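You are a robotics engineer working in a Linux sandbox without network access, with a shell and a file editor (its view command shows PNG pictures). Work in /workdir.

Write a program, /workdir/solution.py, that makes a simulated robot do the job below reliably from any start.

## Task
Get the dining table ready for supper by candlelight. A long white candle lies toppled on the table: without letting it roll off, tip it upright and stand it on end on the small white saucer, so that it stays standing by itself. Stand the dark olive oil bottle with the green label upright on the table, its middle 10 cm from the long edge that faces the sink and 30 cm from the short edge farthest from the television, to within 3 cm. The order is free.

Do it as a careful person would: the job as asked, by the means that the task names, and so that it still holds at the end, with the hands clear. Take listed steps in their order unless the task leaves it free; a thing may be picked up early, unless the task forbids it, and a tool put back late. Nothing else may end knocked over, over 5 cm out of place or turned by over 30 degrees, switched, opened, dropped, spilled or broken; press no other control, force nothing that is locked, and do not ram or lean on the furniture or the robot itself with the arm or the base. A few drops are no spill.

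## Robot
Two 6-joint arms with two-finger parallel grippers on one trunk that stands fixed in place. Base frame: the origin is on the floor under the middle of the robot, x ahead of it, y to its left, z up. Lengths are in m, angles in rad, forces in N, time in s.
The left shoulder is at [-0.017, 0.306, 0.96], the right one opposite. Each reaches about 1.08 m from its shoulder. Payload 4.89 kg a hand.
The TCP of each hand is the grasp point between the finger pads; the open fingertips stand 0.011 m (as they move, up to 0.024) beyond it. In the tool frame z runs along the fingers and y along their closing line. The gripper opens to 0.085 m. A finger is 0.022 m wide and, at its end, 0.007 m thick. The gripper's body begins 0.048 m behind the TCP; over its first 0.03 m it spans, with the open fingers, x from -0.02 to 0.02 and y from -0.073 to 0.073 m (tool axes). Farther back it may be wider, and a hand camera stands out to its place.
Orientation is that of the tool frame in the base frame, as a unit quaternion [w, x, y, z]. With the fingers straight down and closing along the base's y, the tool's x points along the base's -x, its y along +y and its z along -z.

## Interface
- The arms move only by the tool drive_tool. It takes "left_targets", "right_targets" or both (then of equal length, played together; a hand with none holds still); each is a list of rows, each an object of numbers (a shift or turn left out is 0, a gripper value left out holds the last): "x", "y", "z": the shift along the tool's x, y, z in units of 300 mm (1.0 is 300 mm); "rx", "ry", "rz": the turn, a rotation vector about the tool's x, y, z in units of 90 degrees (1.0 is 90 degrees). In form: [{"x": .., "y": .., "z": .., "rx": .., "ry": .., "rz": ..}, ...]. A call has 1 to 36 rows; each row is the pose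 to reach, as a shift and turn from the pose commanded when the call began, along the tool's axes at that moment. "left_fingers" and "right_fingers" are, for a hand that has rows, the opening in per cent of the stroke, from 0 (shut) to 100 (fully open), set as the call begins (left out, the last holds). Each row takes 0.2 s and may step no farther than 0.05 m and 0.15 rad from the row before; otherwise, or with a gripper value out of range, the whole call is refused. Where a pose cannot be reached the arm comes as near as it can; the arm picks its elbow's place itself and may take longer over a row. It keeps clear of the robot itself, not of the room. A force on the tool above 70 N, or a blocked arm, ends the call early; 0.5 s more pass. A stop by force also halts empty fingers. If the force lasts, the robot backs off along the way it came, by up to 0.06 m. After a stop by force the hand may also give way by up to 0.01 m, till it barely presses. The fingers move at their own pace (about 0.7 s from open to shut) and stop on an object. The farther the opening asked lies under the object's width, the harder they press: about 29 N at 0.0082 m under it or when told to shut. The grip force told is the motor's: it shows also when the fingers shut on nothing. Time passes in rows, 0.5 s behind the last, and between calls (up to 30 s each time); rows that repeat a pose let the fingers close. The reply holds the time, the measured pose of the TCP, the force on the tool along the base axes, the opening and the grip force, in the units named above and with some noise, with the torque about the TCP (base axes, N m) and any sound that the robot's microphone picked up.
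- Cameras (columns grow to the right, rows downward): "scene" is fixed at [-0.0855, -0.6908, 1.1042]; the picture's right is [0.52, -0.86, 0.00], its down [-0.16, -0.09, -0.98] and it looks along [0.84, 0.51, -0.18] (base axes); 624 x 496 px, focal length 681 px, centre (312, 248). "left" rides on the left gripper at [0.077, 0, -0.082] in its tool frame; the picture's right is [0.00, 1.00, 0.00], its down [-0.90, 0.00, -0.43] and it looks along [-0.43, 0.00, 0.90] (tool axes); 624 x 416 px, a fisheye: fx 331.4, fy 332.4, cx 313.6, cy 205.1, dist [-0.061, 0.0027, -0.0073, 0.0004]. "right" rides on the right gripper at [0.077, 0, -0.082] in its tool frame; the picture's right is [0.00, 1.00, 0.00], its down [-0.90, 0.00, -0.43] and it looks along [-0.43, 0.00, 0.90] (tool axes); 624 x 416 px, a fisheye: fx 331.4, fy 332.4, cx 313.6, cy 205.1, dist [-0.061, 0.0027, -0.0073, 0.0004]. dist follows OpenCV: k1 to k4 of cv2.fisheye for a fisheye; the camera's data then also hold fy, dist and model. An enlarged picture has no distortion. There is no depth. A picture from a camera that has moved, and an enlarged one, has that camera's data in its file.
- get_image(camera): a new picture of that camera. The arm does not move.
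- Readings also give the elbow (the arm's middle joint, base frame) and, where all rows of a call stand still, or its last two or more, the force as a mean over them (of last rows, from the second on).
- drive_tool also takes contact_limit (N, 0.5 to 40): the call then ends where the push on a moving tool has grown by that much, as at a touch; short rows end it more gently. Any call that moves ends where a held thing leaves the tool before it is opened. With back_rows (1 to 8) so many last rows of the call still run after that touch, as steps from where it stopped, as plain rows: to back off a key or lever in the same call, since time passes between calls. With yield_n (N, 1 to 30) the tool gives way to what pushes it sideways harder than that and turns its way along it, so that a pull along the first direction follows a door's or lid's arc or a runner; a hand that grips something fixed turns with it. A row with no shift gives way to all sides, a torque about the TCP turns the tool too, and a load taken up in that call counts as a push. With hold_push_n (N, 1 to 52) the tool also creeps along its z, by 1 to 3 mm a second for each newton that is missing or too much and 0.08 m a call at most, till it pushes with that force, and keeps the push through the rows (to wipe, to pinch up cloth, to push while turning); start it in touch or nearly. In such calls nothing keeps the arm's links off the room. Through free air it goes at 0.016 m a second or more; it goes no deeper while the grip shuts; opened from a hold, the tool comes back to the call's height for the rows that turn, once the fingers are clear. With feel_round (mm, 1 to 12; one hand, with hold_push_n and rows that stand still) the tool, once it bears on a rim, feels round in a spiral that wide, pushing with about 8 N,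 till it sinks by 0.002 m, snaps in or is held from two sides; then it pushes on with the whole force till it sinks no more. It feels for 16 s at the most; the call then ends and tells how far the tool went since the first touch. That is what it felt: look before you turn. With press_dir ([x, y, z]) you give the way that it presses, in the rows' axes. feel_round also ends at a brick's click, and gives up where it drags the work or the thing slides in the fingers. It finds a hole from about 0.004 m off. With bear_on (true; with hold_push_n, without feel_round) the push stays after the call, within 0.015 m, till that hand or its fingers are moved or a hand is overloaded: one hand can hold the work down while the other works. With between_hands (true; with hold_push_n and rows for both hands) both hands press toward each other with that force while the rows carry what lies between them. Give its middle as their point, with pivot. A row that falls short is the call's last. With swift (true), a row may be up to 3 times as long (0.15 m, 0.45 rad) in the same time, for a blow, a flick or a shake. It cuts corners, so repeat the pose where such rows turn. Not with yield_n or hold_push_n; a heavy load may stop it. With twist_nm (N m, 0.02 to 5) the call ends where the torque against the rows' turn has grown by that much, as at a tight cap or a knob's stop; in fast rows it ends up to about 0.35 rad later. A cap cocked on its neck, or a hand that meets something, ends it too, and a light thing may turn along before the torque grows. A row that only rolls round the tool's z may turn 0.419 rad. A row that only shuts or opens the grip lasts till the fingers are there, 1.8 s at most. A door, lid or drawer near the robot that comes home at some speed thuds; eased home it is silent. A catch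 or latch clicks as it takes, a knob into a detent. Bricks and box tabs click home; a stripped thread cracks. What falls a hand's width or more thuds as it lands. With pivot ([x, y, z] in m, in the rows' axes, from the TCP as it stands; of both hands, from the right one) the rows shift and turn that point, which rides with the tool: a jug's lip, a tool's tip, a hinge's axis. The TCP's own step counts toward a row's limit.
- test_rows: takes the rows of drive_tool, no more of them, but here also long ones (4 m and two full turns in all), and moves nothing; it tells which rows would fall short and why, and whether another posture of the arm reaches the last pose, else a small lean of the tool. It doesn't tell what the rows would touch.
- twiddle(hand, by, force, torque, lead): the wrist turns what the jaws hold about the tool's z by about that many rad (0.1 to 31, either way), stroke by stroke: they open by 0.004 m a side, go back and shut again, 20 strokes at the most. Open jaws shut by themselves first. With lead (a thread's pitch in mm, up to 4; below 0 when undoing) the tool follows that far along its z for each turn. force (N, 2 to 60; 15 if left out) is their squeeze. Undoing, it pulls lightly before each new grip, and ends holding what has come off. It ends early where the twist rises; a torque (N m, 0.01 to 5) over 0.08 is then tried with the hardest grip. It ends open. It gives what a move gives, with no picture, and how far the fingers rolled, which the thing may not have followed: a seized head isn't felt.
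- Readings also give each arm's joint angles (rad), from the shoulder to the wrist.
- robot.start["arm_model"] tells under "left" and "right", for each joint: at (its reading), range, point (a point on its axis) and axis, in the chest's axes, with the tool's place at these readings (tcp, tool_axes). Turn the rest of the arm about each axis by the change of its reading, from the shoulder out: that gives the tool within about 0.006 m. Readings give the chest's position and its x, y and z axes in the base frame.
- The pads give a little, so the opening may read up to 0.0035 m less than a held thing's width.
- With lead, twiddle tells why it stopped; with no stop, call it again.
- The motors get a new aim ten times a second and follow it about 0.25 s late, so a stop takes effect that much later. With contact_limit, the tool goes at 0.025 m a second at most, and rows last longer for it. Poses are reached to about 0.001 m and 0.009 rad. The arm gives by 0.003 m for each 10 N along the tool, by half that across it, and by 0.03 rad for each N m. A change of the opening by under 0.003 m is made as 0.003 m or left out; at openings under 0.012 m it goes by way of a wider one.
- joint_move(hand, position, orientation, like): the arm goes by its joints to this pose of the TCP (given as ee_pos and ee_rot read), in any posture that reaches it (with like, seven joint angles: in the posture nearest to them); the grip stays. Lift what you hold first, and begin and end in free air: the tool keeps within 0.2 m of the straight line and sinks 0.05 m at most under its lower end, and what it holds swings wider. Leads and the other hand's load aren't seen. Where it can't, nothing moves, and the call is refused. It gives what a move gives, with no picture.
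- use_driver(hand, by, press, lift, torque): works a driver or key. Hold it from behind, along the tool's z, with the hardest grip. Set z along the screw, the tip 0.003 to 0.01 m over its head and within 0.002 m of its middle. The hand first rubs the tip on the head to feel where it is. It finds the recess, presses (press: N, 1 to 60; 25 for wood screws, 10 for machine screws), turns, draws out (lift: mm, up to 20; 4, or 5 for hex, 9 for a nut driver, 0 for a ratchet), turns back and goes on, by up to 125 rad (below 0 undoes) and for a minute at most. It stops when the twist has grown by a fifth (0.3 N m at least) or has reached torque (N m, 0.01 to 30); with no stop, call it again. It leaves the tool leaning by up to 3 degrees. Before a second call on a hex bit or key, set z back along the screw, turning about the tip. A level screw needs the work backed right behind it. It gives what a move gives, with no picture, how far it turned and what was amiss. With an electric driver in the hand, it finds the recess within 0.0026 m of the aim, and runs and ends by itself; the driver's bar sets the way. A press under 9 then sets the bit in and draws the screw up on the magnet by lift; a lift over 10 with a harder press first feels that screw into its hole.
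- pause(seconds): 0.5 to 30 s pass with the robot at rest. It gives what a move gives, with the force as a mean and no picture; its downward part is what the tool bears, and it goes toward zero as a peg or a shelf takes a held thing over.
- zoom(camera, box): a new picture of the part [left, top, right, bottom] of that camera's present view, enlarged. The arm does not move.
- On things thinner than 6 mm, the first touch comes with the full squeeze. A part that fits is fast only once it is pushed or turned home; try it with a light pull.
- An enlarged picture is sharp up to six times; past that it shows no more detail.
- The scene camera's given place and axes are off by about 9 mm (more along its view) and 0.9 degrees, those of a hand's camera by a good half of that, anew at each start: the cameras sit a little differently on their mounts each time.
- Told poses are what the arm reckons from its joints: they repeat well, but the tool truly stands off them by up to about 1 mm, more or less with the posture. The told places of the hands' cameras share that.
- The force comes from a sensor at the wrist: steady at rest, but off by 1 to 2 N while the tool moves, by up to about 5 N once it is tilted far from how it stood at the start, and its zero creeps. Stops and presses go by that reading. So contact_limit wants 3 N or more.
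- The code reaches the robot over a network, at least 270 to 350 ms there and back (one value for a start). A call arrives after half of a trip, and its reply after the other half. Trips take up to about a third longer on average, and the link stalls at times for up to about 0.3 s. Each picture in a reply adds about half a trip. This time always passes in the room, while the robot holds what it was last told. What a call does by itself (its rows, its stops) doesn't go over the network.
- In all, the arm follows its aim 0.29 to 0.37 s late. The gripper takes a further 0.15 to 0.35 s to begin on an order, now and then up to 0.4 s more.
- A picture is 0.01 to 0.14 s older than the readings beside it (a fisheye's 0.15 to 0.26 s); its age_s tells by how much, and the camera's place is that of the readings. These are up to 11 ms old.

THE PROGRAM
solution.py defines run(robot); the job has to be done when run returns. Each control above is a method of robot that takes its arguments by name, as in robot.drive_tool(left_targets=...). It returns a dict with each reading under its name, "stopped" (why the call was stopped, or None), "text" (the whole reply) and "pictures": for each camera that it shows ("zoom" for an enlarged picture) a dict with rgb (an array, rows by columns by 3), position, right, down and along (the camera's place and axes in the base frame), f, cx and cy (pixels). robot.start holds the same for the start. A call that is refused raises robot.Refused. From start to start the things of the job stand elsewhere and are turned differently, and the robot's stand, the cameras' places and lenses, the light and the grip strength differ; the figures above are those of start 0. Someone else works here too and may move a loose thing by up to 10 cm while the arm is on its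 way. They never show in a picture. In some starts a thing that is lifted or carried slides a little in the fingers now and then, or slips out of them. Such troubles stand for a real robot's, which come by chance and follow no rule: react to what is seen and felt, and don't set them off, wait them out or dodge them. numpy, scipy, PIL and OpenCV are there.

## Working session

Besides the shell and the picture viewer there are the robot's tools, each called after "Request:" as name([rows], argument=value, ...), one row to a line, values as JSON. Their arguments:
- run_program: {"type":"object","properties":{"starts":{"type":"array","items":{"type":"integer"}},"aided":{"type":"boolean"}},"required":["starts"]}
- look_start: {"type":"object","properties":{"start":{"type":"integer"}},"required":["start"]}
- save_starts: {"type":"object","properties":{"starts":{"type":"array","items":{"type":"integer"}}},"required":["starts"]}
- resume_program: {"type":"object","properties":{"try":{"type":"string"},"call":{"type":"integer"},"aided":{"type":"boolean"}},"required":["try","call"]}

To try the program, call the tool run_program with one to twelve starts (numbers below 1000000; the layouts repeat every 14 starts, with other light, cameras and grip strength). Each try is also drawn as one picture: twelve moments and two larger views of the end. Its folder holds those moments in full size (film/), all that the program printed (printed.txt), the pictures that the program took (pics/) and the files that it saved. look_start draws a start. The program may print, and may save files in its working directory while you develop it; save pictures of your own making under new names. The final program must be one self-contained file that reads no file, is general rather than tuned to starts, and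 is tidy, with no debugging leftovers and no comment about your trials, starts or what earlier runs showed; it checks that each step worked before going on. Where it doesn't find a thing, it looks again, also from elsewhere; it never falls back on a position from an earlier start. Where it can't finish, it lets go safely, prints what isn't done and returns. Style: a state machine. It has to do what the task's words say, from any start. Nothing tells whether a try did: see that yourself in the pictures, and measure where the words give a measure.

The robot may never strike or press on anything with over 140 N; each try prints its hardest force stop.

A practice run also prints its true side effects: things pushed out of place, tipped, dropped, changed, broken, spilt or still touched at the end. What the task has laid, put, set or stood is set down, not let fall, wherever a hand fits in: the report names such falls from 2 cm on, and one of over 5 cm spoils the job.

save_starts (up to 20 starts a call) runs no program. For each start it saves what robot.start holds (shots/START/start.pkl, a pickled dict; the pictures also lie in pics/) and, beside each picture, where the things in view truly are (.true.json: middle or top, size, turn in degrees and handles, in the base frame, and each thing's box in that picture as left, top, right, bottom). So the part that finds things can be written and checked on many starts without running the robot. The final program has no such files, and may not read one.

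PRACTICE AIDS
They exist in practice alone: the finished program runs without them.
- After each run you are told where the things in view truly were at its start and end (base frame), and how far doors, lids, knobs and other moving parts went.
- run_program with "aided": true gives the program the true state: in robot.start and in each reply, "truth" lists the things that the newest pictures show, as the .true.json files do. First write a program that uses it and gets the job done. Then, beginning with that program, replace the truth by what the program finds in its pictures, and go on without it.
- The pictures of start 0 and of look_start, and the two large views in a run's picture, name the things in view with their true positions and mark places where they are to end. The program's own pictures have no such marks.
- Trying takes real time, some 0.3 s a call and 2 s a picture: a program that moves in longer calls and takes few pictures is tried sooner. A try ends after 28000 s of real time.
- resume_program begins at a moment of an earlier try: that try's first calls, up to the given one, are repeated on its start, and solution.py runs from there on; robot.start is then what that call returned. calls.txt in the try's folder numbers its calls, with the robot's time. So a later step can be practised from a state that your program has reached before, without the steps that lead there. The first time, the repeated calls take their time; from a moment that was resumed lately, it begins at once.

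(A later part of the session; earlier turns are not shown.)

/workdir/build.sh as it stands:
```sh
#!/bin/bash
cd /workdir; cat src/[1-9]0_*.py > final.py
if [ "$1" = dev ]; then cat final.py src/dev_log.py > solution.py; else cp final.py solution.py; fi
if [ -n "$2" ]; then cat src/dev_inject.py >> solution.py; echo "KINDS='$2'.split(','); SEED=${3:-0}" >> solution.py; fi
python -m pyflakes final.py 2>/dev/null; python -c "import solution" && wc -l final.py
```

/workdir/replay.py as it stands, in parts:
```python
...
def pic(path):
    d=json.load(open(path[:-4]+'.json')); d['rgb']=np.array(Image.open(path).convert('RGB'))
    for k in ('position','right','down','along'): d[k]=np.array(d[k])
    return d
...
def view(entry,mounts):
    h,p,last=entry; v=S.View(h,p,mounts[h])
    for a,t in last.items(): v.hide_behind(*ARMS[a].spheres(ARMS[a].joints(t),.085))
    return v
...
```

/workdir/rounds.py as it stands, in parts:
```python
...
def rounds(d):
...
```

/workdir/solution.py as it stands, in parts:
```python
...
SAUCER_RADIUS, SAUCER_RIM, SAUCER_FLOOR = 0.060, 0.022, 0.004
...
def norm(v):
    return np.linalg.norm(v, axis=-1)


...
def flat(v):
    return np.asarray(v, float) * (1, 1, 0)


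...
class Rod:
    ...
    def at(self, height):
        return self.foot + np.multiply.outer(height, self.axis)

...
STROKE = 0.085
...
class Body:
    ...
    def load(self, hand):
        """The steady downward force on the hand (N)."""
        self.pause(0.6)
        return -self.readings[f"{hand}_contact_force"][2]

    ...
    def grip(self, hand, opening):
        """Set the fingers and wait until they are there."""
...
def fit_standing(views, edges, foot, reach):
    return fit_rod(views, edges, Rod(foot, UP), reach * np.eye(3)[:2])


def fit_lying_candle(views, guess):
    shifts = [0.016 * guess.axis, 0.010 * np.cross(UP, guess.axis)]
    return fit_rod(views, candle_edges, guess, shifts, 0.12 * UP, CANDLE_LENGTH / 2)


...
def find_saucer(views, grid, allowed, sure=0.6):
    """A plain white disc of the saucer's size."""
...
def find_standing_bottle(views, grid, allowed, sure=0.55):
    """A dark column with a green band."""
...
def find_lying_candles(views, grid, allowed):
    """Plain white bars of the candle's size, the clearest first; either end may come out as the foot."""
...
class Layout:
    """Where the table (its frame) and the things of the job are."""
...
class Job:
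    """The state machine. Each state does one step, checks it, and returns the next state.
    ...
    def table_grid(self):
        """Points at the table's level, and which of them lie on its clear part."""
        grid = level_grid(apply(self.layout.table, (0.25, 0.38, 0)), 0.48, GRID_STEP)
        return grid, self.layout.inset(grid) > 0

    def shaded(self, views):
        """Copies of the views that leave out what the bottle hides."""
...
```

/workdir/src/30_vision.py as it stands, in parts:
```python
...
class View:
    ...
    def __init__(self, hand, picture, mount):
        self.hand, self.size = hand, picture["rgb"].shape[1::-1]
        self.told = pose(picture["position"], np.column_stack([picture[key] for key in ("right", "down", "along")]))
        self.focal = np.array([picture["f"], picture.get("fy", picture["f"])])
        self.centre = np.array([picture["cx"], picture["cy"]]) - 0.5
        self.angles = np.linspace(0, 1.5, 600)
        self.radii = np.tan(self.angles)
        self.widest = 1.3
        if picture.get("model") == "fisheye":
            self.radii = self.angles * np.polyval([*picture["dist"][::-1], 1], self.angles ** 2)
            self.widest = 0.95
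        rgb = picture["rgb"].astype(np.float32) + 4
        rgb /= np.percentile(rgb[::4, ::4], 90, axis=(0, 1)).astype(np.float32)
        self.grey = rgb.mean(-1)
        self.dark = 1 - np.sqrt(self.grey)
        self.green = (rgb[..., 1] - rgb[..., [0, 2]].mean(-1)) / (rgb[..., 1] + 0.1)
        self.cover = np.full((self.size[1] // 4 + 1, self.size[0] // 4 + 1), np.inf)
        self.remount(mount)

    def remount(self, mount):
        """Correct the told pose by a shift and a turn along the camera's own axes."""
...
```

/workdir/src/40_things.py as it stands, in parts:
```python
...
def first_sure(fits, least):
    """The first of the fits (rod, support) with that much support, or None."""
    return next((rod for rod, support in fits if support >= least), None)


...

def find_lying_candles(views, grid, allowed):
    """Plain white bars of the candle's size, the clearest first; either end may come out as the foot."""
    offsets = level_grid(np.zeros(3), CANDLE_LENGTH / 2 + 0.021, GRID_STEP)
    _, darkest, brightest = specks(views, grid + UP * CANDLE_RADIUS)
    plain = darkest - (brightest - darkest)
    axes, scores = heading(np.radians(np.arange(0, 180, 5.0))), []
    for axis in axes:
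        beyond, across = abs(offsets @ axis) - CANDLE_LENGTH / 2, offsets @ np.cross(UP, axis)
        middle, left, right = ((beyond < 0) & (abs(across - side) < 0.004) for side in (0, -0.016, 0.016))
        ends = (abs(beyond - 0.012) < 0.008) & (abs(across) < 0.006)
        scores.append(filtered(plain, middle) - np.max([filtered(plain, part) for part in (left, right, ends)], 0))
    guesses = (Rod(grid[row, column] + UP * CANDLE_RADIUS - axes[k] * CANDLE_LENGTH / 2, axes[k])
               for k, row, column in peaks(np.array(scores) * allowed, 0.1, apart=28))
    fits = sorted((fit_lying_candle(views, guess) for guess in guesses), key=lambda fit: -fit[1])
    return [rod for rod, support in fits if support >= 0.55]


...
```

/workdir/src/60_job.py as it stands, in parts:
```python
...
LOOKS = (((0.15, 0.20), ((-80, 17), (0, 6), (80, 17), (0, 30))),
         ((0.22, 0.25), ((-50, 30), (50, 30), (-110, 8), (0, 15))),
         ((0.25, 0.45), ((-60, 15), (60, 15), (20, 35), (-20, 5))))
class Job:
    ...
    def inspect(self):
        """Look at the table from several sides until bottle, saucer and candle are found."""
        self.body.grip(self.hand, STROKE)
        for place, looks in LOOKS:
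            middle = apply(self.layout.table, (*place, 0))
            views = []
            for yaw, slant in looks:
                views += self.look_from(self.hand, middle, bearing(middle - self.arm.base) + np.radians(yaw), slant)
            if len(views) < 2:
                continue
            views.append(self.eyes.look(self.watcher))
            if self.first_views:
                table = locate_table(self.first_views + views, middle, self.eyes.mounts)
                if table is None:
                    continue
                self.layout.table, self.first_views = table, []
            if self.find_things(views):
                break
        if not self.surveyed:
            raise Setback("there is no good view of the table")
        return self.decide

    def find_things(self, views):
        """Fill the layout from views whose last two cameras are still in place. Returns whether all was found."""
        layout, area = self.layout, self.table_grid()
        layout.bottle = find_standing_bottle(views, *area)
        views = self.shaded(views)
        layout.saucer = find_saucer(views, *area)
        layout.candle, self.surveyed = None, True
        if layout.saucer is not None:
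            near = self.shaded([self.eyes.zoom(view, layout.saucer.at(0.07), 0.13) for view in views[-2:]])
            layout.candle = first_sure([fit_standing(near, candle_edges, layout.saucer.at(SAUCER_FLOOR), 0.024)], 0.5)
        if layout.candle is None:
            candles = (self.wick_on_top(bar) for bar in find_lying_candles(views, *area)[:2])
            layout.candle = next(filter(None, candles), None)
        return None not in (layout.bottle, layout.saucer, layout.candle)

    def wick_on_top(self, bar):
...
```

```bash
cd /workdir && python - <<'EOF'
p='src/30_vision.py'; s=open(p).read()
old="""        self.widest = 1.3
        if picture.get("model") == "fisheye":
            self.radii = self.angles * np.polyval([*picture["dist"][::-1], 1], self.angles ** 2)
            self.widest = 0.95
        rgb = picture["rgb"].astype(np.float32) + 4
        rgb /= np.percentile(rgb[::4, ::4], 90, axis=(0, 1)).astype(np.float32)
        self.grey = rgb.mean(-1)
        self.dark = 1 - np.sqrt(self.grey)
        self.green = (rgb[..., 1] - rgb[..., [0, 2]].mean(-1)) / (rgb[..., 1] + 0.1)
"""
new="""        self.widest = 1.3
        rgb = picture["rgb"].astype(np.float32) + 4
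        rgb /= np.percentile(rgb[::4, ::4], 90, axis=(0, 1)).astype(np.float32)
        self.grey = rgb.mean(-1)
        self.dark = 1 - np.sqrt(self.grey)
        self.green = (rgb[..., 1] - rgb[..., [0, 2]].mean(-1)) / (rgb[..., 1] + 0.1)
        if picture.get("model") == "fisheye":
            self.radii = self.angles * np.polyval([*picture["dist"][::-1], 1], self.angles ** 2)
            self.widest = 0.95
            # In an overexposed overview, granite and white things look alike: spread the light tones.
            washed_out = float(np.mean(picture["rgb"].min(-1) > 245))
            self.grey **= min(1 + 12 * max(washed_out - 0.07, 0), 3.5)
"""
assert old in s; open(p,'w').write(s.replace(old,new))
EOF
cp solution.py solution_v17.py; ./build.sh; cat > t_end.py <<'EOF'
import sys, glob, pickle, numpy as np
from replay import *
for d in sorted(sum((glob.glob(f'runs/{a}/rounds.pkl') for a in sys.argv[1:]),[])):
    R=pickle.load(open(d,'rb')); zs=sorted(glob.glob(R['run']+'/pics/*_zoom.png')); o=[]
    for ri,rd in enumerate(R['rounds']):
        vs=[view(e,R['mounts']) for k,e in rd]
        job=S.Job.__new__(S.Job); job.layout=S.Layout(R['table']); area=job.table_grid()
        job.layout.bottle=S.find_standing_bottle(vs,*area); vs=job.shaded(vs); sa=S.find_saucer(vs,*area)
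        t=('B' if job.layout.bottle else '-')+('S' if sa and S.norm(S.flat(sa.foot-R['saucer']))<.006 else '-')
        n=int(rd[-1][0][:3]); z=[f for f in zs if n<int(os.path.basename(f)[:3])<=n+4][:2]
        if ri==0:
            bars=S.find_lying_candles(vs,*area); t+=' L%d %.2f'%(len(bars),S.fit_lying_candle(vs,bars[0])[1] if bars else 0)
        elif len(z)==2 and sa:
            near=job.shaded([view((e[0],pic(f),rd[-1][1][2]),R['mounts']) for f,(k,e) in zip(z,rd[-2:])])
            r,s=S.fit_standing(near,S.candle_edges,sa.at(S.SAUCER_FLOOR),.024); t+=' %.2f %.0fmm'%(s,1000*S.norm(S.flat(r.foot-R['saucer'])))
        o.append(t)
    print(R['run'][5:],' | '.join(o),flush=True)
EOF
(python t_end.py '014*' '015_start11*' > /tmp/a.txt 2>&1 &  python t_end.py '017*' '015_start12*' > /tmp/b.txt 2>&1; wait); cat /tmp/a.txt /tmp/b.txt
```

```text
1558 final.py
014_start100 BS L2 0.84 | BS 0.75 2mm | BS 0.75 3mm | BS 0.70 3mm
014_start101 BS L1 0.92 | BS 0.78 0mm | BS 0.82 0mm
014_start102 BS L1 0.96 | BS 0.90 2mm | BS 0.90 2mm
014_start103 BS L1 0.94 | BS 0.85 3mm | BS 0.80 3mm
014_start104 BS L2 0.90 | BS 0.75 1mm | BS 0.80 1mm
014_start105 BS L2 0.85 | BS 0.78 0mm | BS 0.65 18mm
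014_start106 BS L2 0.95 | BS 0.82 1mm | BS 0.82 1mm
014_start107 BS L3 0.90 | BS 0.78 1mm | BS 0.78 1mm
014_start108 BS L2 0.97 | BS 0.90 2mm | BS 0.90 2mm
014_start109 BS L1 0.91 | BS 0.82 1mm | BS 0.80 1mm
014_start110 BS L1 0.92 | BS 0.90 2mm | BS 0.90 2mm
014_start111 BS L2 0.94 | BS 0.82 2mm | BS 0.82 1mm
015_start112 BS L1 0.80 | BS 0.78 1mm | BS 0.75 0mm | BS 0.78 1mm | BS 0.78 1mm
015_start113 BS L1 0.96 | BS 0.90 2mm | BS 0.90 2mm
015_start114 BS L3 0.93 | BS 0.78 1mm | BS 0.80 1mm
015_start115 BS L2 0.94 | BS 0.85 2mm | BS 0.88 2mm | BS 0.85 2mm
015_start116 BS L1 0.97 | BS 0.90 1mm | BS 0.90 1mm
015_start117 BS L3 0.96 | BS 0.82 1mm | BS 0.85 1mm
015_start118 BS L3 0.93 | BS 0.80 2mm | BS 0.75 2mm
015_start119 BS L3 0.88 | BS 0.75 0mm | BS 0.78 0mm
015_start120 BS L1 0.97 | BS 0.85 2mm | BS 0.85 2mm
015_start121 BS L2 0.87 | BS 0.80 3mm | BS 0.82 3mm
015_start122 BS L2 0.90 | BS 0.88 3mm | BS 0.88 3mm
015_start123 BS L2 0.97 | BS 0.85 1mm | BS 0.82 1mm
017_start210 BS L2 0.73 | BS 0.05 37mm | BS | BS | B- | BS | BS | B-
017_start211 BS L2 0.93 | BS 0.88 2mm | BS 0.85 2mm
017_start212 BS L2 0.88 | BS 0.75 2mm | BS 0.78 2mm
017_start213 BS L2 0.95 | BS 0.80 3mm | BS 0.85 3mm
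017_start214 BS L2 0.94 | BS 0.85 3mm | BS 0.88 3mm
017_start215 BS L2 0.95 | BS 0.82 1mm | BS 0.82 1mm
017_start216 BS L3 0.90 | BS 0.75 1mm | BS 0.75 1mm
017_start217 BS L2 0.89 | BS 0.78 1mm | BS 0.78 1mm
017_start218 BS L1 0.96 | BS 0.80 2mm | BS 0.82 2mm
017_start219 BS L2 0.88 | BS 0.75 1mm | BS 0.78 1mm
017_start220 BS L2 0.92 | BS 0.90 2mm | BS 0.90 2mm
017_start221 BS L1 0.94 | BS 0.78 1mm | BS 0.82 1mm
```

```bash
cd /workdir && python - <<'EOF'
p='src/40_things.py'; s=open(p).read()
old='''def find_lying_candles(views, grid, allowed):
'''
new='''def find_standing_candle(views, saucer):
    """A plain white column on the saucer's floor."""
    fits = [fit_standing(views, candle_edges, saucer.at(SAUCER_FLOOR), reach) for reach in (0.008, 0.016, 0.024)]
    return first_sure(sorted(fits, key=lambda fit: -fit[1]), 0.5)


def find_lying_candles(views, grid, allowed):
'''
assert old in s; open(p,'w').write(s.replace(old,new))
p='src/60_job.py'; s=open(p).read()
for old,new in [('''        self.body.grip(self.hand, STROKE)
        for place, looks in LOOKS:
''','''        self.body.grip(self.hand, STROKE)
        found = Layout()
        for place, looks in LOOKS:
'''),('''            if self.find_things(views):
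                break
''','''            found = self.find_things(views, found)
            if found.bottle and found.saucer and found.candle:
                break
'''),('''    def find_things(self, views):
        """Fill the layout from views whose last two cameras are still in place. Returns whether all was found."""
        layout, area = self.layout, self.table_grid()
        layout.bottle = find_standing_bottle(views, *area)
        views = self.shaded(views)
        layout.saucer = find_saucer(views, *area)
''','''    def find_things(self, views, found):
        """Make the layout of what was just `found` and what the views show; their last two cameras are in place."""
        layout, area = self.layout, self.table_grid()
        layout.bottle = find_standing_bottle(views, *area) or found.bottle
        views = self.shaded(views)
        layout.saucer = find_saucer(views, *area) or found.saucer
'''),('''            layout.candle = first_sure([fit_standing(near, candle_edges, layout.saucer.at(SAUCER_FLOOR), 0.024)], 0.5)
''','''            layout.candle = find_standing_candle(near, layout.saucer)
'''),('''            layout.candle = next(filter(None, candles), None)
        return None not in (layout.bottle, layout.saucer, layout.candle)
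''','''            layout.candle = next(filter(None, candles), found.candle)
        return replace(layout)
''')]:
    assert old in s, old; s=s.replace(old,new)
open(p,'w').write(s)
EOF
./build.sh; awk 'length>120' solution.py; grep -n "def inspect" -A42 solution.py
python - <<'EOF'
s=open('t_end.py').read()
s=s.replace("r,s=S.fit_standing(near,S.candle_edges,sa.at(S.SAUCER_FLOOR),.024); t+=' %.2f %.0fmm'%(s,1000*S.norm(S.flat(r.foot-R['saucer'])))","r=S.find_standing_candle(near,sa); t+=' none' if r is None else ' %.0fmm'%(1000*S.norm(S.flat(r.foot-R['saucer'])))")
s=s.replace("        elif len(z)==2","        if len(z)==2")
open('t_end.py','w').write(s)
EOF
(python t_end.py '014*' '015_start11*' > /tmp/a.txt 2>&1 &  python t_end.py '017*' '015_start12*' > /tmp/b.txt 2>&1; wait); cat /tmp/a.txt /tmp/b.txt
```

```text
1566 final.py
1274:    def inspect(self):
1275-        """Look at the table from several sides until bottle, saucer and candle are found."""
1276-        self.body.grip(self.hand, STROKE)
1277-        found = Layout()
1278-        for place, looks in LOOKS:
1279-            middle = apply(self.layout.table, (*place, 0))
1280-            views = []
1281-            for yaw, slant in looks:
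1282-                views += self.look_from(self.hand, middle, bearing(middle - self.arm.base) + np.radians(yaw), slant)
1283-            if len(views) < 2:
1284-                continue
1285-            views.append(self.eyes.look(self.watcher))
1286-            if self.first_views:
1287-                table = locate_table(self.first_views + views, middle, self.eyes.mounts)
1288-                if table is None:
1289-                    continue
1290-                self.layout.table, self.first_views = table, []
1291-            found = self.find_things(views, found)
1292-            if found.bottle and found.saucer and found.candle:
1293-                break
1294-        if not self.surveyed:
1295-            raise Setback("there is no good view of the table")
1296-        return self.decide
1297-
1298-    def find_things(self, views, found):
1299-        """Make the layout of what was just `found` and what the views show; their last two cameras are in place."""
1300-        layout, area = self.layout, self.table_grid()
1301-        layout.bottle = find_standing_bottle(views, *area) or found.bottle
1302-        views = self.shaded(views)
1303-        layout.saucer = find_saucer(views, *area) or found.saucer
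1304-        layout.candle, self.surveyed = None, True
1305-        if layout.saucer is not None:
1306-            near = self.shaded([self.eyes.zoom(view, layout.saucer.at(0.07), 0.13) for view in views[-2:]])
1307-            layout.candle = find_standing_candle(near, layout.saucer)
1308-        if layout.candle is None:
1309-            candles = (self.wick_on_top(bar) for bar in find_lying_candles(views, *area)[:2])
1310-            layout.candle = next(filter(None, candles), found.candle)
1311-        return replace(layout)
1312-
1313-    def wick_on_top(self, bar):
1314-        """The lying candle with its axis toward the wick, or None if a close look doesn't bear it out."""
1315-        middle = bar.at(CANDLE_LENGTH / 2)
1316-        for yaw in (None, 0.0, 0.8, -0.8):
014_start100 BS L2 0.84 none | BS 2mm | BS 3mm | BS 3mm
014_start101 BS L1 0.92 none | BS 0mm | BS 0mm
014_start102 BS L1 0.96 none | BS 2mm | BS 2mm
014_start103 BS L1 0.94 none | BS 3mm | BS 3mm
014_start104 BS L2 0.90 none | BS 1mm | BS 1mm
014_start105 BS L2 0.85 none | BS 0mm | BS 0mm
014_start106 BS L2 0.95 none | BS 1mm | BS 1mm
014_start107 BS L3 0.90 none | BS 1mm | BS 1mm
014_start108 BS L2 0.97 none | BS 2mm | BS 2mm
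014_start109 BS L1 0.91 none | BS 1mm | BS 1mm
014_start110 BS L1 0.92 none | BS 2mm | BS 2mm
014_start111 BS L2 0.94 none | BS 2mm | BS 1mm
015_start112 BS L1 0.80 none | BS 0mm | BS 0mm | BS 1mm | BS 1mm
015_start113 BS L1 0.96 none | BS 2mm | BS 2mm
015_start114 BS L3 0.93 none | BS 1mm | BS 1mm
015_start115 BS L2 0.94 none | BS 2mm | BS 2mm | BS 2mm
015_start116 BS L1 0.97 none | BS 1mm | BS 1mm
015_start117 BS L3 0.96 none | BS 1mm | BS 1mm
015_start118 BS L3 0.93 none | BS 2mm | BS 2mm
015_start119 BS L3 0.88 none | BS 1mm | BS 0mm
015_start120 BS L1 0.97 none | BS 2mm | BS 2mm
015_start121 BS L2 0.87 none | BS 3mm | BS 3mm
015_start122 BS L2 0.90 none | BS 3mm | BS 3mm
015_start123 BS L2 0.97 none | BS 1mm | BS 1mm
017_start210 BS L2 0.73 | BS none | BS | BS | B- | BS | BS | B-
017_start211 BS L2 0.93 none | BS 2mm | BS 2mm
017_start212 BS L2 0.88 none | BS 2mm | BS 1mm
017_start213 BS L2 0.95 none | BS 3mm | BS 3mm
017_start214 BS L2 0.94 none | BS 3mm | BS 3mm
017_start215 BS L2 0.95 none | BS 1mm | BS 1mm
017_start216 BS L3 0.90 none | BS 1mm | BS 1mm
017_start217 BS L2 0.89 none | BS 1mm | BS 1mm
017_start218 BS L1 0.96 none | BS 2mm | BS 2mm
017_start219 BS L2 0.88 none | BS 1mm | BS 1mm
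017_start220 BS L2 0.92 none | BS 2mm | BS 2mm
017_start221 BS L1 0.94 none | BS 1mm | BS 1mm
```

```bash
cd /workdir && python - <<'EOF'
p='src/60_job.py'; s=open(p).read()
old='''        """Make the layout of what was just `found` and what the views show; their last two cameras are in place."""
'''
new='''        """Fill the layout from the views, or else from what the round before has `found`. Returns a copy of it.

        The cameras of the last two views must still be in place.
        """
'''
assert old in s; open(p,'w').write(s.replace(old,new))
EOF
./build.sh; awk 'length>120' solution.py; md5sum solution.py
```

```text
1569 final.py
8c2bbc4b8833b8ab252a8a5533045140  solution.py
```

Request:
run_program(starts=[210,222,223,224,225,226,227,228,229,230,231,232])

```text
start 210: the program ran to its end; ended at 280 s after 129 calls; force stops 0; side effects: none; picture: runs/018_start210/film.png
truly, at the start (base frame, m): candle middle [0.728, -0.417, 0.769], turned -135.0 degrees; saucer top [0.622, -0.368, 0.764], turned -135.0 degrees; olive oil bottle middle [1.031, -0.165, 0.905], turned -114.0 degrees; saucer middle [0.622, -0.368, 0.771], turned -135.0 degrees
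truly, at the end (base frame, m): candle middle [0.621, -0.368, 0.839], turned 175.0 degrees; saucer top [0.622, -0.368, 0.764], turned -135.0 degrees; olive oil bottle middle [0.756, -0.514, 0.904], turned -113.0 degrees; dining table top [1.28, -0.516, 0.76], turned -135.0 degrees; olive oil bottle lid middle [0.756, -0.514, 1.043], turned -113.0 degrees; saucer middle [0.622, -0.368, 0.771], turned -135.0 degrees
truly, parts that move: remote volume down button slides from 0 (shut) to 2 (open) mm: -0 at the start, -0 to -0 on the way, -0 at the end; remote volume up button slides from 0 (shut) to 2 (open) mm: -0 at the start, -0 to -0 on the way, -0 at the end
Done: standing the candle on the saucer
Done: standing the bottle in its place

start 222: the program ran to its end; ended at 243 s after 118 calls; force stops 0; side effects: none; picture: runs/018_start222/film.png
truly, at the start (base frame, m): candle middle [0.81, 0.22, 0.769], turned -90.0 degrees; saucer top [0.7, 0.18, 0.764], turned -90.0 degrees; olive oil bottle middle [0.863, 0.498, 0.905], turned -22.0 degrees; olive oil bottle lid middle [0.863, 0.497, 1.044], turned -22.0 degrees; saucer middle [0.7, 0.18, 0.771], turned -90.0 degrees; woven place mat middle [0.785, 0.57, 0.761], its own corners [[0.61, 0.835, 0.761], [0.61, 0.305, 0.761], [0.96, 0.305, 0.761], [0.96, 0.835, 0.761]], 100% lying open
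truly, at the end (base frame, m): candle middle [0.7, 0.182, 0.839], turned 95.0 degrees; saucer top [0.7, 0.18, 0.764], turned -90.0 degrees; olive oil bottle middle [0.896, 0.176, 0.904], turned -42.0 degrees; dining table top [1.27, 0.54, 0.76], turned -90.0 degrees; olive oil bottle lid middle [0.896, 0.176, 1.043], turned -42.0 degrees; saucer middle [0.7, 0.18, 0.771], turned -90.0 degrees
Done: standing the candle on the saucer
Done: standing the bottle in its place

start 223: the program ran to its end; ended at 232 s after 114 calls; force stops 0; side effects: none; picture: runs/018_start223/film.png
truly, at the start (base frame, m): candle middle [0.86, 0.27, 0.769], turned -90.0 degrees; saucer top [0.75, 0.23, 0.764], turned -90.0 degrees; olive oil bottle middle [0.939, 0.402, 0.905], turned 64.0 degrees; dining table top [1.32, 0.59, 0.76], turned -90.0 degrees; saucer middle [0.75, 0.23, 0.771], turned -90.0 degrees; olive oil bottle lid middle [0.94, 0.404, 1.045], turned 64.0 degrees
truly, at the end (base frame, m): candle middle [0.751, 0.23, 0.839], turned 18.0 degrees; saucer top [0.75, 0.23, 0.764], turned -90.0 degrees; olive oil bottle middle [0.948, 0.226, 0.904], turned 54.0 degrees; dining table top [1.32, 0.59, 0.76], turned -90.0 degrees; olive oil bottle lid middle [0.948, 0.226, 1.043], turned 54.0 degrees; saucer middle [0.75, 0.23, 0.771], turned -90.0 degrees
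Done: standing the candle on the saucer
Done: standing the bottle in its place

start 224: the program ran to its end; ended at 259 s after 121 calls; force stops 0; side effects: none; picture: runs/018_start224/film.png
truly, at the start (base frame, m): candle middle [0.728, -0.417, 0.769], turned -135.0 degrees; saucer top [0.622, -0.368, 0.764], turned -135.0 degrees; olive oil bottle middle [1.031, -0.165, 0.905], turned -114.0 degrees; dining table top [1.28, -0.516, 0.76], turned -135.0 degrees; saucer middle [0.622, -0.368, 0.771], turned -135.0 degrees
truly, at the end (base frame, m): candle middle [0.622, -0.365, 0.839], turned 98.0 degrees; saucer top [0.622, -0.368, 0.764], turned -135.0 degrees; olive oil bottle middle [0.758, -0.511, 0.904], turned -114.0 degrees; dining table top [1.28, -0.516, 0.76], turned -135.0 degrees; olive oil bottle lid middle [0.758, -0.511, 1.043], turned -114.0 degrees; saucer middle [0.622, -0.368, 0.771], turned -135.0 degrees
truly, parts that move: remote volume down button slides from 0 (shut) to 2 (open) mm: -0 at the start, -0 to -0 on the way, -0 at the end; remote volume up button slides from 0 (shut) to 2 (open) mm: -0 at the start, -0 to -0 on the way, -0 at the end
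Done: standing the candle on the saucer
Done: standing the bottle in its place

start 225: the program ran to its end; ended at 238 s after 117 calls; force stops 0; side effects: none; picture: runs/018_start225/film.png
truly, at the start (base frame, m): candle middle [0.81, 0.22, 0.769], turned -90.0 degrees; saucer top [0.7, 0.18, 0.764], turned -90.0 degrees; olive oil bottle middle [0.782, 0.412, 0.905], turned 66.0 degrees; dining table top [1.27, 0.54, 0.76], turned -90.0 degrees; olive oil bottle lid middle [0.782, 0.412, 1.044], turned 66.0 degrees; woven place mat middle [0.785, 0.57, 0.761], its own corners [[0.61, 0.835, 0.761], [0.61, 0.305, 0.761], [0.96, 0.305, 0.761], [0.96, 0.835, 0.761]], 100% lying open; saucer middle [0.7, 0.18, 0.771], turned -90.0 degrees
truly, at the end (base frame, m): candle middle [0.701, 0.18, 0.839], turned -3.0 degrees; saucer top [0.7, 0.18, 0.764], turned -90.0 degrees; olive oil bottle middle [0.895, 0.178, 0.904], turned 15.0 degrees; dining table top [1.27, 0.54, 0.76], turned -90.0 degrees; olive oil bottle lid middle [0.895, 0.178, 1.043], turned 15.0 degrees; saucer middle [0.7, 0.18, 0.771], turned -90.0 degrees
Done: standing the candle on the saucer
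Done: standing the bottle in its place

start 226: the program ran to its end; ended at 253 s after 118 calls; force stops 0; side effects: none; picture: runs/018_start226/film.png
truly, at the start (base frame, m): candle middle [0.728, -0.346, 0.769], turned -135.0 degrees; saucer top [0.622, -0.297, 0.764], turned -135.0 degrees; olive oil bottle middle [0.92, -0.136, 0.905], turned 81.0 degrees; dining table top [1.28, -0.445, 0.76], turned -135.0 degrees; saucer middle [0.622, -0.297, 0.771], turned -135.0 degrees
truly, at the end (base frame, m): candle middle [0.622, -0.297, 0.839], turned -8.0 degrees; saucer top [0.622, -0.297, 0.764], turned -135.0 degrees; olive oil bottle middle [0.759, -0.443, 0.904], turned 81.0 degrees; dining table top [1.28, -0.445, 0.76], turned -135.0 degrees; olive oil bottle lid middle [0.759, -0.443, 1.043], turned 81.0 degrees; saucer middle [0.622, -0.297, 0.771], turned -135.0 degrees
Done: standing the candle on the saucer
Done: standing the bottle in its place

start 227: the program ran to its end; ended at 268 s after 129 calls; force stops 0; side effects: none; picture: runs/018_start227/film.png
truly, at the start (base frame, m): candle middle [0.81, 0.27, 0.769], turned -90.0 degrees; saucer top [0.7, 0.23, 0.764], turned -90.0 degrees; olive oil bottle middle [0.852, 0.473, 0.905], turned -119.0 degrees; olive oil bottle lid middle [0.852, 0.473, 1.044], turned -119.0 degrees; saucer middle [0.7, 0.23, 0.771], turned -90.0 degrees
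truly, at the end (base frame, m): candle middle [0.699, 0.229, 0.839], turned 143.0 degrees; saucer top [0.7, 0.23, 0.764], turned -90.0 degrees; olive oil bottle middle [0.898, 0.225, 0.904], turned -174.0 degrees; dining table top [1.27, 0.59, 0.76], turned -90.0 degrees; olive oil bottle lid middle [0.898, 0.225, 1.043], turned -174.0 degrees; saucer middle [0.7, 0.23, 0.771], turned -90.0 degrees
the bottle has slid in the fingers
Done: standing the candle on the saucer
Done: standing the bottle in its place

start 228: the program ran to its end; ended at 265 s after 132 calls; force stops 0; side effects: none; picture: runs/018_start228/film.png
truly, at the start (base frame, m): candle middle [0.81, 0.22, 0.769], turned -90.0 degrees; saucer top [0.7, 0.18, 0.764], turned -90.0 degrees; olive oil bottle middle [0.776, 0.506, 0.905], turned -51.0 degrees; saucer middle [0.7, 0.18, 0.771], turned -90.0 degrees
truly, at the end (base frame, m): candle middle [0.699, 0.179, 0.839], turned -18.0 degrees; saucer top [0.7, 0.18, 0.764], turned -90.0 degrees; olive oil bottle middle [0.895, 0.176, 0.904], turned -138.0 degrees; dining table top [1.27, 0.54, 0.76], turned -90.0 degrees; olive oil bottle lid middle [0.895, 0.176, 1.043], turned -138.0 degrees; saucer middle [0.7, 0.18, 0.771], turned -90.0 degrees
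the bottle has slid in the fingers
Done: standing the candle on the saucer
Done: standing the bottle in its place

start 229: the program ran to its end; ended at 237 s after 114 calls; force stops 0; side effects: none; picture: runs/018_start229/film.png
truly, at the start (base frame, m): candle middle [0.81, 0.32, 0.769], turned -90.0 degrees; saucer top [0.7, 0.28, 0.764], turned -90.0 degrees; olive oil bottle middle [0.854, 0.458, 0.905], turned -148.0 degrees; olive oil bottle lid middle [0.854, 0.461, 1.045], turned -148.0 degrees; saucer middle [0.7, 0.28, 0.771], turned -90.0 degrees
truly, at the end (base frame, m): candle middle [0.7, 0.28, 0.839], turned 177.0 degrees; saucer top [0.7, 0.28, 0.764], turned -90.0 degrees; olive oil bottle middle [0.896, 0.277, 0.904], turned -177.0 degrees; dining table top [1.27, 0.64, 0.76], turned -90.0 degrees; olive oil bottle lid middle [0.896, 0.277, 1.043], turned -177.0 degrees; saucer middle [0.7, 0.28, 0.771], turned -90.0 degrees
Done: standing the candle on the saucer
Done: standing the bottle in its place

start 230: the program ran to its end; ended at 246 s after 118 calls; force stops 0; side effects: none; picture: runs/018_start230/film.png
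truly, at the start (base frame, m): candle middle [0.764, -0.311, 0.769], turned -135.0 degrees; saucer top [0.658, -0.262, 0.764], turned -135.0 degrees; olive oil bottle middle [0.965, -0.159, 0.905], turned -38.0 degrees; dining table top [1.315, -0.41, 0.76], turned -135.0 degrees; saucer middle [0.658, -0.262, 0.771], turned -135.0 degrees; olive oil bottle lid middle [0.965, -0.159, 1.044], turned -38.0 degrees
truly, at the end (base frame, m): candle middle [0.656, -0.262, 0.839], turned -163.0 degrees; saucer top [0.658, -0.261, 0.764], turned -135.0 degrees; olive oil bottle middle [0.793, -0.405, 0.904], turned -38.0 degrees; dining table top [1.315, -0.41, 0.76], turned -135.0 degrees; olive oil bottle lid middle [0.793, -0.405, 1.043], turned -38.0 degrees; saucer middle [0.658, -0.261, 0.771], turned -135.0 degrees
Done: standing the candle on the saucer
Done: standing the bottle in its place

start 231: the program ran to its end; ended at 245 s after 118 calls; force stops 0; side effects: none; picture: runs/018_start231/film.png
truly, at the start (base frame, m): candle middle [0.728, -0.346, 0.769], turned -135.0 degrees; saucer top [0.622, -0.297, 0.764], turned -135.0 degrees; olive oil bottle middle [0.924, -0.21, 0.905], turned 178.0 degrees
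truly, at the end (base frame, m): candle middle [0.622, -0.297, 0.839], turned -167.0 degrees; saucer top [0.622, -0.297, 0.764], turned -135.0 degrees; olive oil bottle middle [0.763, -0.438, 0.904], turned 179.0 degrees; dining table top [1.28, -0.445, 0.76], turned -135.0 degrees; olive oil bottle lid middle [0.763, -0.438, 1.043], turned 179.0 degrees; saucer middle [0.622, -0.297, 0.771], turned -135.0 degrees
Done: standing the candle on the saucer
Done: standing the bottle in its place

start 232: the program ran to its end; ended at 244 s after 117 calls; force stops 0; side effects: none; picture: runs/018_start232/film.png
truly, at the start (base frame, m): candle middle [0.81, 0.27, 0.769], turned -90.0 degrees; saucer top [0.7, 0.23, 0.764], turned -90.0 degrees; olive oil bottle middle [0.849, 0.489, 0.905], turned 31.0 degrees; saucer middle [0.7, 0.23, 0.771], turned -90.0 degrees
truly, at the end (base frame, m): candle middle [0.7, 0.229, 0.839], turned -22.0 degrees; saucer top [0.7, 0.23, 0.764], turned -90.0 degrees; olive oil bottle middle [0.897, 0.225, 0.904], turned -26.0 degrees; dining table top [1.27, 0.59, 0.76], turned -90.0 degrees; olive oil bottle lid middle [0.897, 0.225, 1.043], turned -26.0 degrees; saucer middle [0.7, 0.23, 0.771], turned -90.0 degrees
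Done: standing the candle on the saucer
Done: standing the bottle in its place
```

Request:
run_program(starts=[233,234,235,236,237,238,240,252,266,5003,70006,900011])

```text
start 233: the program ran to its end; ended at 242 s after 115 calls; force stops 0; side effects: none; picture: runs/019_start233/film.png
truly, at the start (base frame, m): candle middle [0.728, -0.346, 0.769], turned -135.0 degrees; saucer top [0.622, -0.297, 0.764], turned -135.0 degrees; olive oil bottle middle [0.881, -0.278, 0.905], turned -12.0 degrees; dining table top [1.28, -0.445, 0.76], turned -135.0 degrees; saucer middle [0.622, -0.297, 0.771], turned -135.0 degrees; olive oil bottle lid middle [0.882, -0.277, 1.045], turned -12.0 degrees
truly, at the end (base frame, m): candle middle [0.621, -0.296, 0.839], turned 151.0 degrees; saucer top [0.622, -0.297, 0.764], turned -135.0 degrees; olive oil bottle middle [0.757, -0.44, 0.904], turned -19.0 degrees; dining table top [1.28, -0.445, 0.76], turned -135.0 degrees; olive oil bottle lid middle [0.757, -0.44, 1.043], turned -19.0 degrees; saucer middle [0.622, -0.297, 0.771], turned -135.0 degrees
Done: standing the candle on the saucer
Done: standing the bottle in its place

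start 234: the program ran to its end; ended at 228 s after 114 calls; force stops 0; side effects: none; picture: runs/019_start234/film.png
truly, at the start (base frame, m): candle middle [0.81, 0.22, 0.769], turned -90.0 degrees; saucer top [0.7, 0.18, 0.764], turned -90.0 degrees; olive oil bottle middle [0.839, 0.378, 0.905], turned 31.0 degrees; olive oil bottle lid middle [0.839, 0.379, 1.045], turned 31.0 degrees
truly, at the end (base frame, m): candle middle [0.7, 0.179, 0.839], turned 148.0 degrees; saucer top [0.7, 0.18, 0.764], turned -90.0 degrees; olive oil bottle middle [0.895, 0.176, 0.904], turned -10.0 degrees; dining table top [1.27, 0.54, 0.76], turned -90.0 degrees; olive oil bottle lid middle [0.895, 0.176, 1.043], turned -10.0 degrees; saucer middle [0.7, 0.18, 0.771], turned -90.0 degrees
Done: standing the candle on the saucer
Done: standing the bottle in its place

start 235: the program ran to its end; ended at 242 s after 117 calls; force stops 0; side effects: none; picture: runs/019_start235/film.png
truly, at the start (base frame, m): candle middle [0.81, 0.27, 0.769], turned -90.0 degrees; saucer top [0.7, 0.23, 0.764], turned -90.0 degrees; olive oil bottle middle [0.795, 0.52, 0.905], turned 119.0 degrees; olive oil bottle lid middle [0.795, 0.52, 1.044], turned 119.0 degrees; saucer middle [0.7, 0.23, 0.771], turned -90.0 degrees; woven place mat middle [0.785, 0.62, 0.761], its own corners [[0.61, 0.885, 0.761], [0.61, 0.355, 0.761], [0.96, 0.355, 0.761], [0.96, 0.885, 0.761]], 100% lying open
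truly, at the end (base frame, m): candle middle [0.7, 0.23, 0.839], turned -147.0 degrees; saucer top [0.7, 0.23, 0.764], turned -90.0 degrees; olive oil bottle middle [0.895, 0.226, 0.904], turned 49.0 degrees; dining table top [1.27, 0.59, 0.76], turned -90.0 degrees; olive oil bottle lid middle [0.895, 0.226, 1.043], turned 49.0 degrees; saucer middle [0.7, 0.23, 0.771], turned -90.0 degrees
Done: standing the candle on the saucer
Done: standing the bottle in its place

start 236: the program ran to its end; ended at 250 s after 118 calls; force stops 0; side effects: none; picture: runs/019_start236/film.png
truly, at the start (base frame, m): candle middle [0.81, 0.22, 0.769], turned -90.0 degrees; saucer top [0.7, 0.18, 0.764], turned -90.0 degrees; olive oil bottle middle [0.863, 0.498, 0.905], turned -22.0 degrees; saucer middle [0.7, 0.18, 0.771], turned -90.0 degrees
truly, at the end (base frame, m): candle middle [0.699, 0.178, 0.839], turned -140.0 degrees; saucer top [0.7, 0.18, 0.764], turned -90.0 degrees; olive oil bottle middle [0.895, 0.174, 0.904], turned -32.0 degrees; dining table top [1.27, 0.54, 0.76], turned -90.0 degrees; olive oil bottle lid middle [0.895, 0.174, 1.043], turned -32.0 degrees; saucer middle [0.7, 0.18, 0.771], turned -90.0 degrees
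Done: standing the candle on the saucer
Done: standing the bottle in its place

start 237: the program ran to its end; ended at 239 s after 114 calls; force stops 0; side effects: none; picture: runs/019_start237/film.png
truly, at the start (base frame, m): candle middle [0.86, 0.27, 0.769], turned -90.0 degrees; saucer top [0.75, 0.23, 0.764], turned -90.0 degrees; olive oil bottle middle [0.939, 0.402, 0.905], turned 64.0 degrees; dining table top [1.32, 0.59, 0.76], turned -90.0 degrees; saucer middle [0.75, 0.23, 0.771], turned -90.0 degrees; olive oil bottle lid middle [0.94, 0.404, 1.045], turned 64.0 degrees
truly, at the end (base frame, m): candle middle [0.751, 0.23, 0.839], turned 14.0 degrees; saucer top [0.75, 0.23, 0.764], turned -90.0 degrees; olive oil bottle middle [0.945, 0.225, 0.904], turned 53.0 degrees; dining table top [1.32, 0.59, 0.76], turned -90.0 degrees; olive oil bottle lid middle [0.945, 0.225, 1.043], turned 53.0 degrees; saucer middle [0.75, 0.23, 0.771], turned -90.0 degrees
Done: standing the candle on the saucer
Done: standing the bottle in its place

start 238: the program ran to its end; ended at 294 s after 136 calls; force stops 0; side effects: none; picture: runs/019_start238/film.png
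truly, at the start (base frame, m): candle middle [0.728, -0.417, 0.769], turned -135.0 degrees; saucer top [0.622, -0.368, 0.764], turned -135.0 degrees; olive oil bottle middle [1.031, -0.165, 0.905], turned -114.0 degrees; dining table top [1.28, -0.516, 0.76], turned -135.0 degrees; saucer middle [0.622, -0.368, 0.771], turned -135.0 degrees
truly, at the end (base frame, m): candle middle [0.622, -0.368, 0.839], turned 179.0 degrees; saucer top [0.622, -0.368, 0.764], turned -135.0 degrees; olive oil bottle middle [0.758, -0.514, 0.904], turned -108.0 degrees; dining table top [1.28, -0.516, 0.76], turned -135.0 degrees; olive oil bottle lid middle [0.758, -0.514, 1.043], turned -108.0 degrees; saucer middle [0.622, -0.368, 0.771], turned -135.0 degrees
truly, parts that move: remote volume down button slides from 0 (shut) to 2 (open) mm: -0 at the start, -0 to -0 on the way, -0 at the end; remote volume up button slides from 0 (shut) to 2 (open) mm: -0 at the start, -0 to -0 on the way, -0 at the end
the bottle has slid in the fingers
Done: standing the candle on the saucer
Done: standing the bottle in its place

start 240: the program ran to its end; ended at 273 s after 126 calls; force stops 0; side effects: none; picture: runs/019_start240/film.png
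truly, at the start (base frame, m): candle middle [0.728, -0.346, 0.769], turned -135.0 degrees; saucer top [0.622, -0.297, 0.764], turned -135.0 degrees; olive oil bottle middle [0.92, -0.136, 0.905], turned 81.0 degrees; saucer middle [0.622, -0.297, 0.771], turned -135.0 degrees; olive oil bottle lid middle [0.92, -0.136, 1.044], turned 81.0 degrees
truly, at the end (base frame, m): candle middle [0.623, -0.297, 0.839], turned -28.0 degrees; saucer top [0.622, -0.297, 0.764], turned -135.0 degrees; olive oil bottle middle [0.758, -0.444, 0.904], turned 81.0 degrees; dining table top [1.28, -0.445, 0.76], turned -135.0 degrees; olive oil bottle lid middle [0.758, -0.444, 1.043], turned 81.0 degrees; saucer middle [0.622, -0.297, 0.771], turned -135.0 degrees
Done: standing the candle on the saucer
Done: standing the bottle in its place

start 252: the program ran to its end; ended at 258 s after 121 calls; force stops 0; side effects: none; picture: runs/019_start252/film.png
truly, at the start (base frame, m): candle middle [0.728, -0.417, 0.769], turned -135.0 degrees; saucer top [0.622, -0.368, 0.764], turned -135.0 degrees; olive oil bottle middle [1.031, -0.165, 0.905], turned -114.0 degrees; dining table top [1.28, -0.516, 0.76], turned -135.0 degrees; saucer middle [0.622, -0.368, 0.771], turned -135.0 degrees
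truly, at the end (base frame, m): candle middle [0.622, -0.367, 0.839], turned 146.0 degrees; saucer top [0.622, -0.368, 0.764], turned -135.0 degrees; olive oil bottle middle [0.758, -0.512, 0.904], turned -113.0 degrees; dining table top [1.28, -0.516, 0.76], turned -135.0 degrees; olive oil bottle lid middle [0.758, -0.512, 1.043], turned -113.0 degrees; saucer middle [0.622, -0.368, 0.771], turned -135.0 degrees
truly, parts that move: remote volume down button slides from 0 (shut) to 2 (open) mm: -0 at the start, -0 to -0 on the way, -0 at the end; remote volume up button slides from 0 (shut) to 2 (open) mm: -0 at the start, -0 to -0 on the way, -0 at the end
Done: standing the candle on the saucer
Done: standing the bottle in its place

start 266: the program ran to its end; ended at 284 s after 133 calls; force stops 0; side effects: none; picture: runs/019_start266/film.png
truly, at the start (base frame, m): candle middle [0.728, -0.417, 0.769], turned -135.0 degrees; saucer top [0.622, -0.368, 0.764], turned -135.0 degrees; olive oil bottle middle [1.031, -0.165, 0.905], turned -114.0 degrees; saucer middle [0.622, -0.368, 0.771], turned -135.0 degrees
truly, at the end (base frame, m): candle middle [0.622, -0.367, 0.839], turned -145.0 degrees; saucer top [0.622, -0.368, 0.764], turned -135.0 degrees; olive oil bottle middle [0.755, -0.514, 0.904], turned -108.0 degrees; dining table top [1.28, -0.516, 0.76], turned -135.0 degrees; olive oil bottle lid middle [0.755, -0.514, 1.043], turned -108.0 degrees; saucer middle [0.622, -0.368, 0.771], turned -135.0 degrees
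truly, parts that move: remote volume down button slides from 0 (shut) to 2 (open) mm: -0 at the start, -0 to -0 on the way, -0 at the end; remote volume up button slides from 0 (shut) to 2 (open) mm: -0 at the start, -0 to -0 on the way, -0 at the end
the bottle has slid in the fingers
Done: standing the candle on the saucer
Done: standing the bottle in its place

start 5003: the program ran to its end; ended at 253 s after 126 calls; force stops 0; side effects: none; picture: runs/019_start5003/film.png
truly, at the start (base frame, m): candle middle [0.81, 0.32, 0.769], turned -90.0 degrees; saucer top [0.7, 0.28, 0.764], turned -90.0 degrees; olive oil bottle middle [0.854, 0.458, 0.905], turned -148.0 degrees; olive oil bottle lid middle [0.854, 0.461, 1.045], turned -148.0 degrees
truly, at the end (base frame, m): candle middle [0.701, 0.28, 0.839], turned -12.0 degrees; saucer top [0.7, 0.28, 0.764], turned -90.0 degrees; olive oil bottle middle [0.897, 0.276, 0.904], turned -175.0 degrees; dining table top [1.27, 0.64, 0.76], turned -90.0 degrees; olive oil bottle lid middle [0.897, 0.276, 1.043], turned -175.0 degrees; saucer middle [0.7, 0.28, 0.771], turned -90.0 degrees
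the bottle has slid in the fingers
Done: standing the candle on the saucer
Done: standing the bottle in its place

start 70006: the program ran to its end; ended at 284 s after 126 calls; force stops 0; side effects: none; picture: runs/019_start70006/film.png
truly, at the start (base frame, m): candle middle [0.764, -0.311, 0.769], turned -135.0 degrees; saucer top [0.658, -0.262, 0.764], turned -135.0 degrees; olive oil bottle middle [0.965, -0.159, 0.905], turned -38.0 degrees; dining table top [1.315, -0.41, 0.76], turned -135.0 degrees; saucer middle [0.658, -0.262, 0.771], turned -135.0 degrees
truly, at the end (base frame, m): candle middle [0.657, -0.262, 0.839], turned -161.0 degrees; saucer top [0.658, -0.262, 0.764], turned -135.0 degrees; olive oil bottle middle [0.792, -0.407, 0.904], turned -35.0 degrees; dining table top [1.315, -0.41, 0.76], turned -135.0 degrees; olive oil bottle lid middle [0.792, -0.407, 1.043], turned -35.0 degrees; saucer middle [0.658, -0.262, 0.771], turned -135.0 degrees
Done: standing the candle on the saucer
Done: standing the bottle in its place

start 900011: the program ran to its end; ended at 251 s after 118 calls; force stops 0; side effects: none; picture: runs/019_start900011/film.png
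truly, at the start (base frame, m): candle middle [0.728, -0.346, 0.769], turned -135.0 degrees; saucer top [0.622, -0.297, 0.764], turned -135.0 degrees; olive oil bottle middle [0.924, -0.21, 0.905], turned 178.0 degrees; saucer middle [0.622, -0.297, 0.771], turned -135.0 degrees
truly, at the end (base frame, m): candle middle [0.622, -0.298, 0.839], turned -84.0 degrees; saucer top [0.622, -0.297, 0.764], turned -135.0 degrees; olive oil bottle middle [0.759, -0.443, 0.904], turned 179.0 degrees; dining table top [1.28, -0.445, 0.76], turned -135.0 degrees; olive oil bottle lid middle [0.759, -0.443, 1.043], turned 179.0 degrees; saucer middle [0.622, -0.297, 0.771], turned -135.0 degrees
Done: standing the candle on the saucer
Done: standing the bottle in its place
```

```bash
cd /workdir && cat > endsheet2.py <<'EOF'
import sys, glob, os
from PIL import Image, ImageDraw
runs = sorted(glob.glob("runs/018_start*")+glob.glob("runs/019_start*"))
sheet=Image.new("RGB",(4*450,6*200))
for i,d in enumerate(runs):
    ims=[Image.open(sorted(glob.glob(d+p))[-1]).convert("RGB") for p in ("/film/*.png","/pics/*_zoom.png")]
    x=450*(i%4); y=200*(i//4)
    sheet.paste(ims[0].resize((250,200)),(x,y)); sheet.paste(ims[1].resize((198,200)),(x+250,y))
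    ImageDraw.Draw(sheet).text((x+3,y+3),os.path.basename(d)[4:],fill=(255,255,0))
sheet.save("pics/ends.png")
EOF
python endsheet2.py; for s in 240 70006; do ls runs/019_start$s/pics/*.png | tr '\n' ' ' | sed "s#runs/019_start$s/pics/##g; s#.png##g"; echo; done
cmp solution.py runs/019_start233/solution.py && cmp solution.py final.py && echo same; grep -nE "open\(|pickle|truth|TODO|start [0-9]|import " solution.py; grep -n "print(" solution.py
```

```text
000_left 000_right 000_scene 005_left 008_right 010_left 013_right 016_right 018_left 021_left 026_right 028_right 031_right 034_right 035_left 036_zoom 038_zoom 039_right 040_zoom 046_right 047_left 049_right 050_left 053_right 054_left 068_left 069_right 070_zoom 072_left 073_right 075_zoom 079_left 080_right 081_zoom 092_right 095_right 097_right 100_right 101_left 102_zoom 103_zoom 105_right 106_left 109_right 110_left 112_right 113_left 115_right 122_left 126_left 129_left 145_right 147_right 149_right 152_right 153_left 154_zoom 155_zoom 
000_left 000_right 000_scene 005_left 008_right 011_left 013_right 016_right 018_left 022_left 027_right 029_right 032_right 035_right 036_left 037_zoom 039_zoom 040_right 041_zoom 048_right 049_left 051_right 052_left 055_right 056_left 071_left 072_right 073_zoom 075_left 076_right 078_zoom 082_left 083_right 084_zoom 095_right 098_right 100_right 103_right 104_left 105_zoom 106_zoom 108_right 109_left 112_right 113_left 115_right 116_left 118_right 125_left 129_left 132_left 148_right 150_right 152_right 155_right 156_left 157_zoom 158_zoom 
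same
6:import copy
7:import itertools
8:from dataclasses import dataclass, replace
10:import cv2
11:import numpy as np
12:from scipy.ndimage import map_coordinates
13:from scipy.optimize import least_squares
14:from scipy.spatial.transform import Rotation
1155:                print(f"{state.__name__}: {setback}")
1160:            print(f"{'Done' if done else 'NOT done'}: {name}")
1537:        print("the bottle has slid in the fingers")
```

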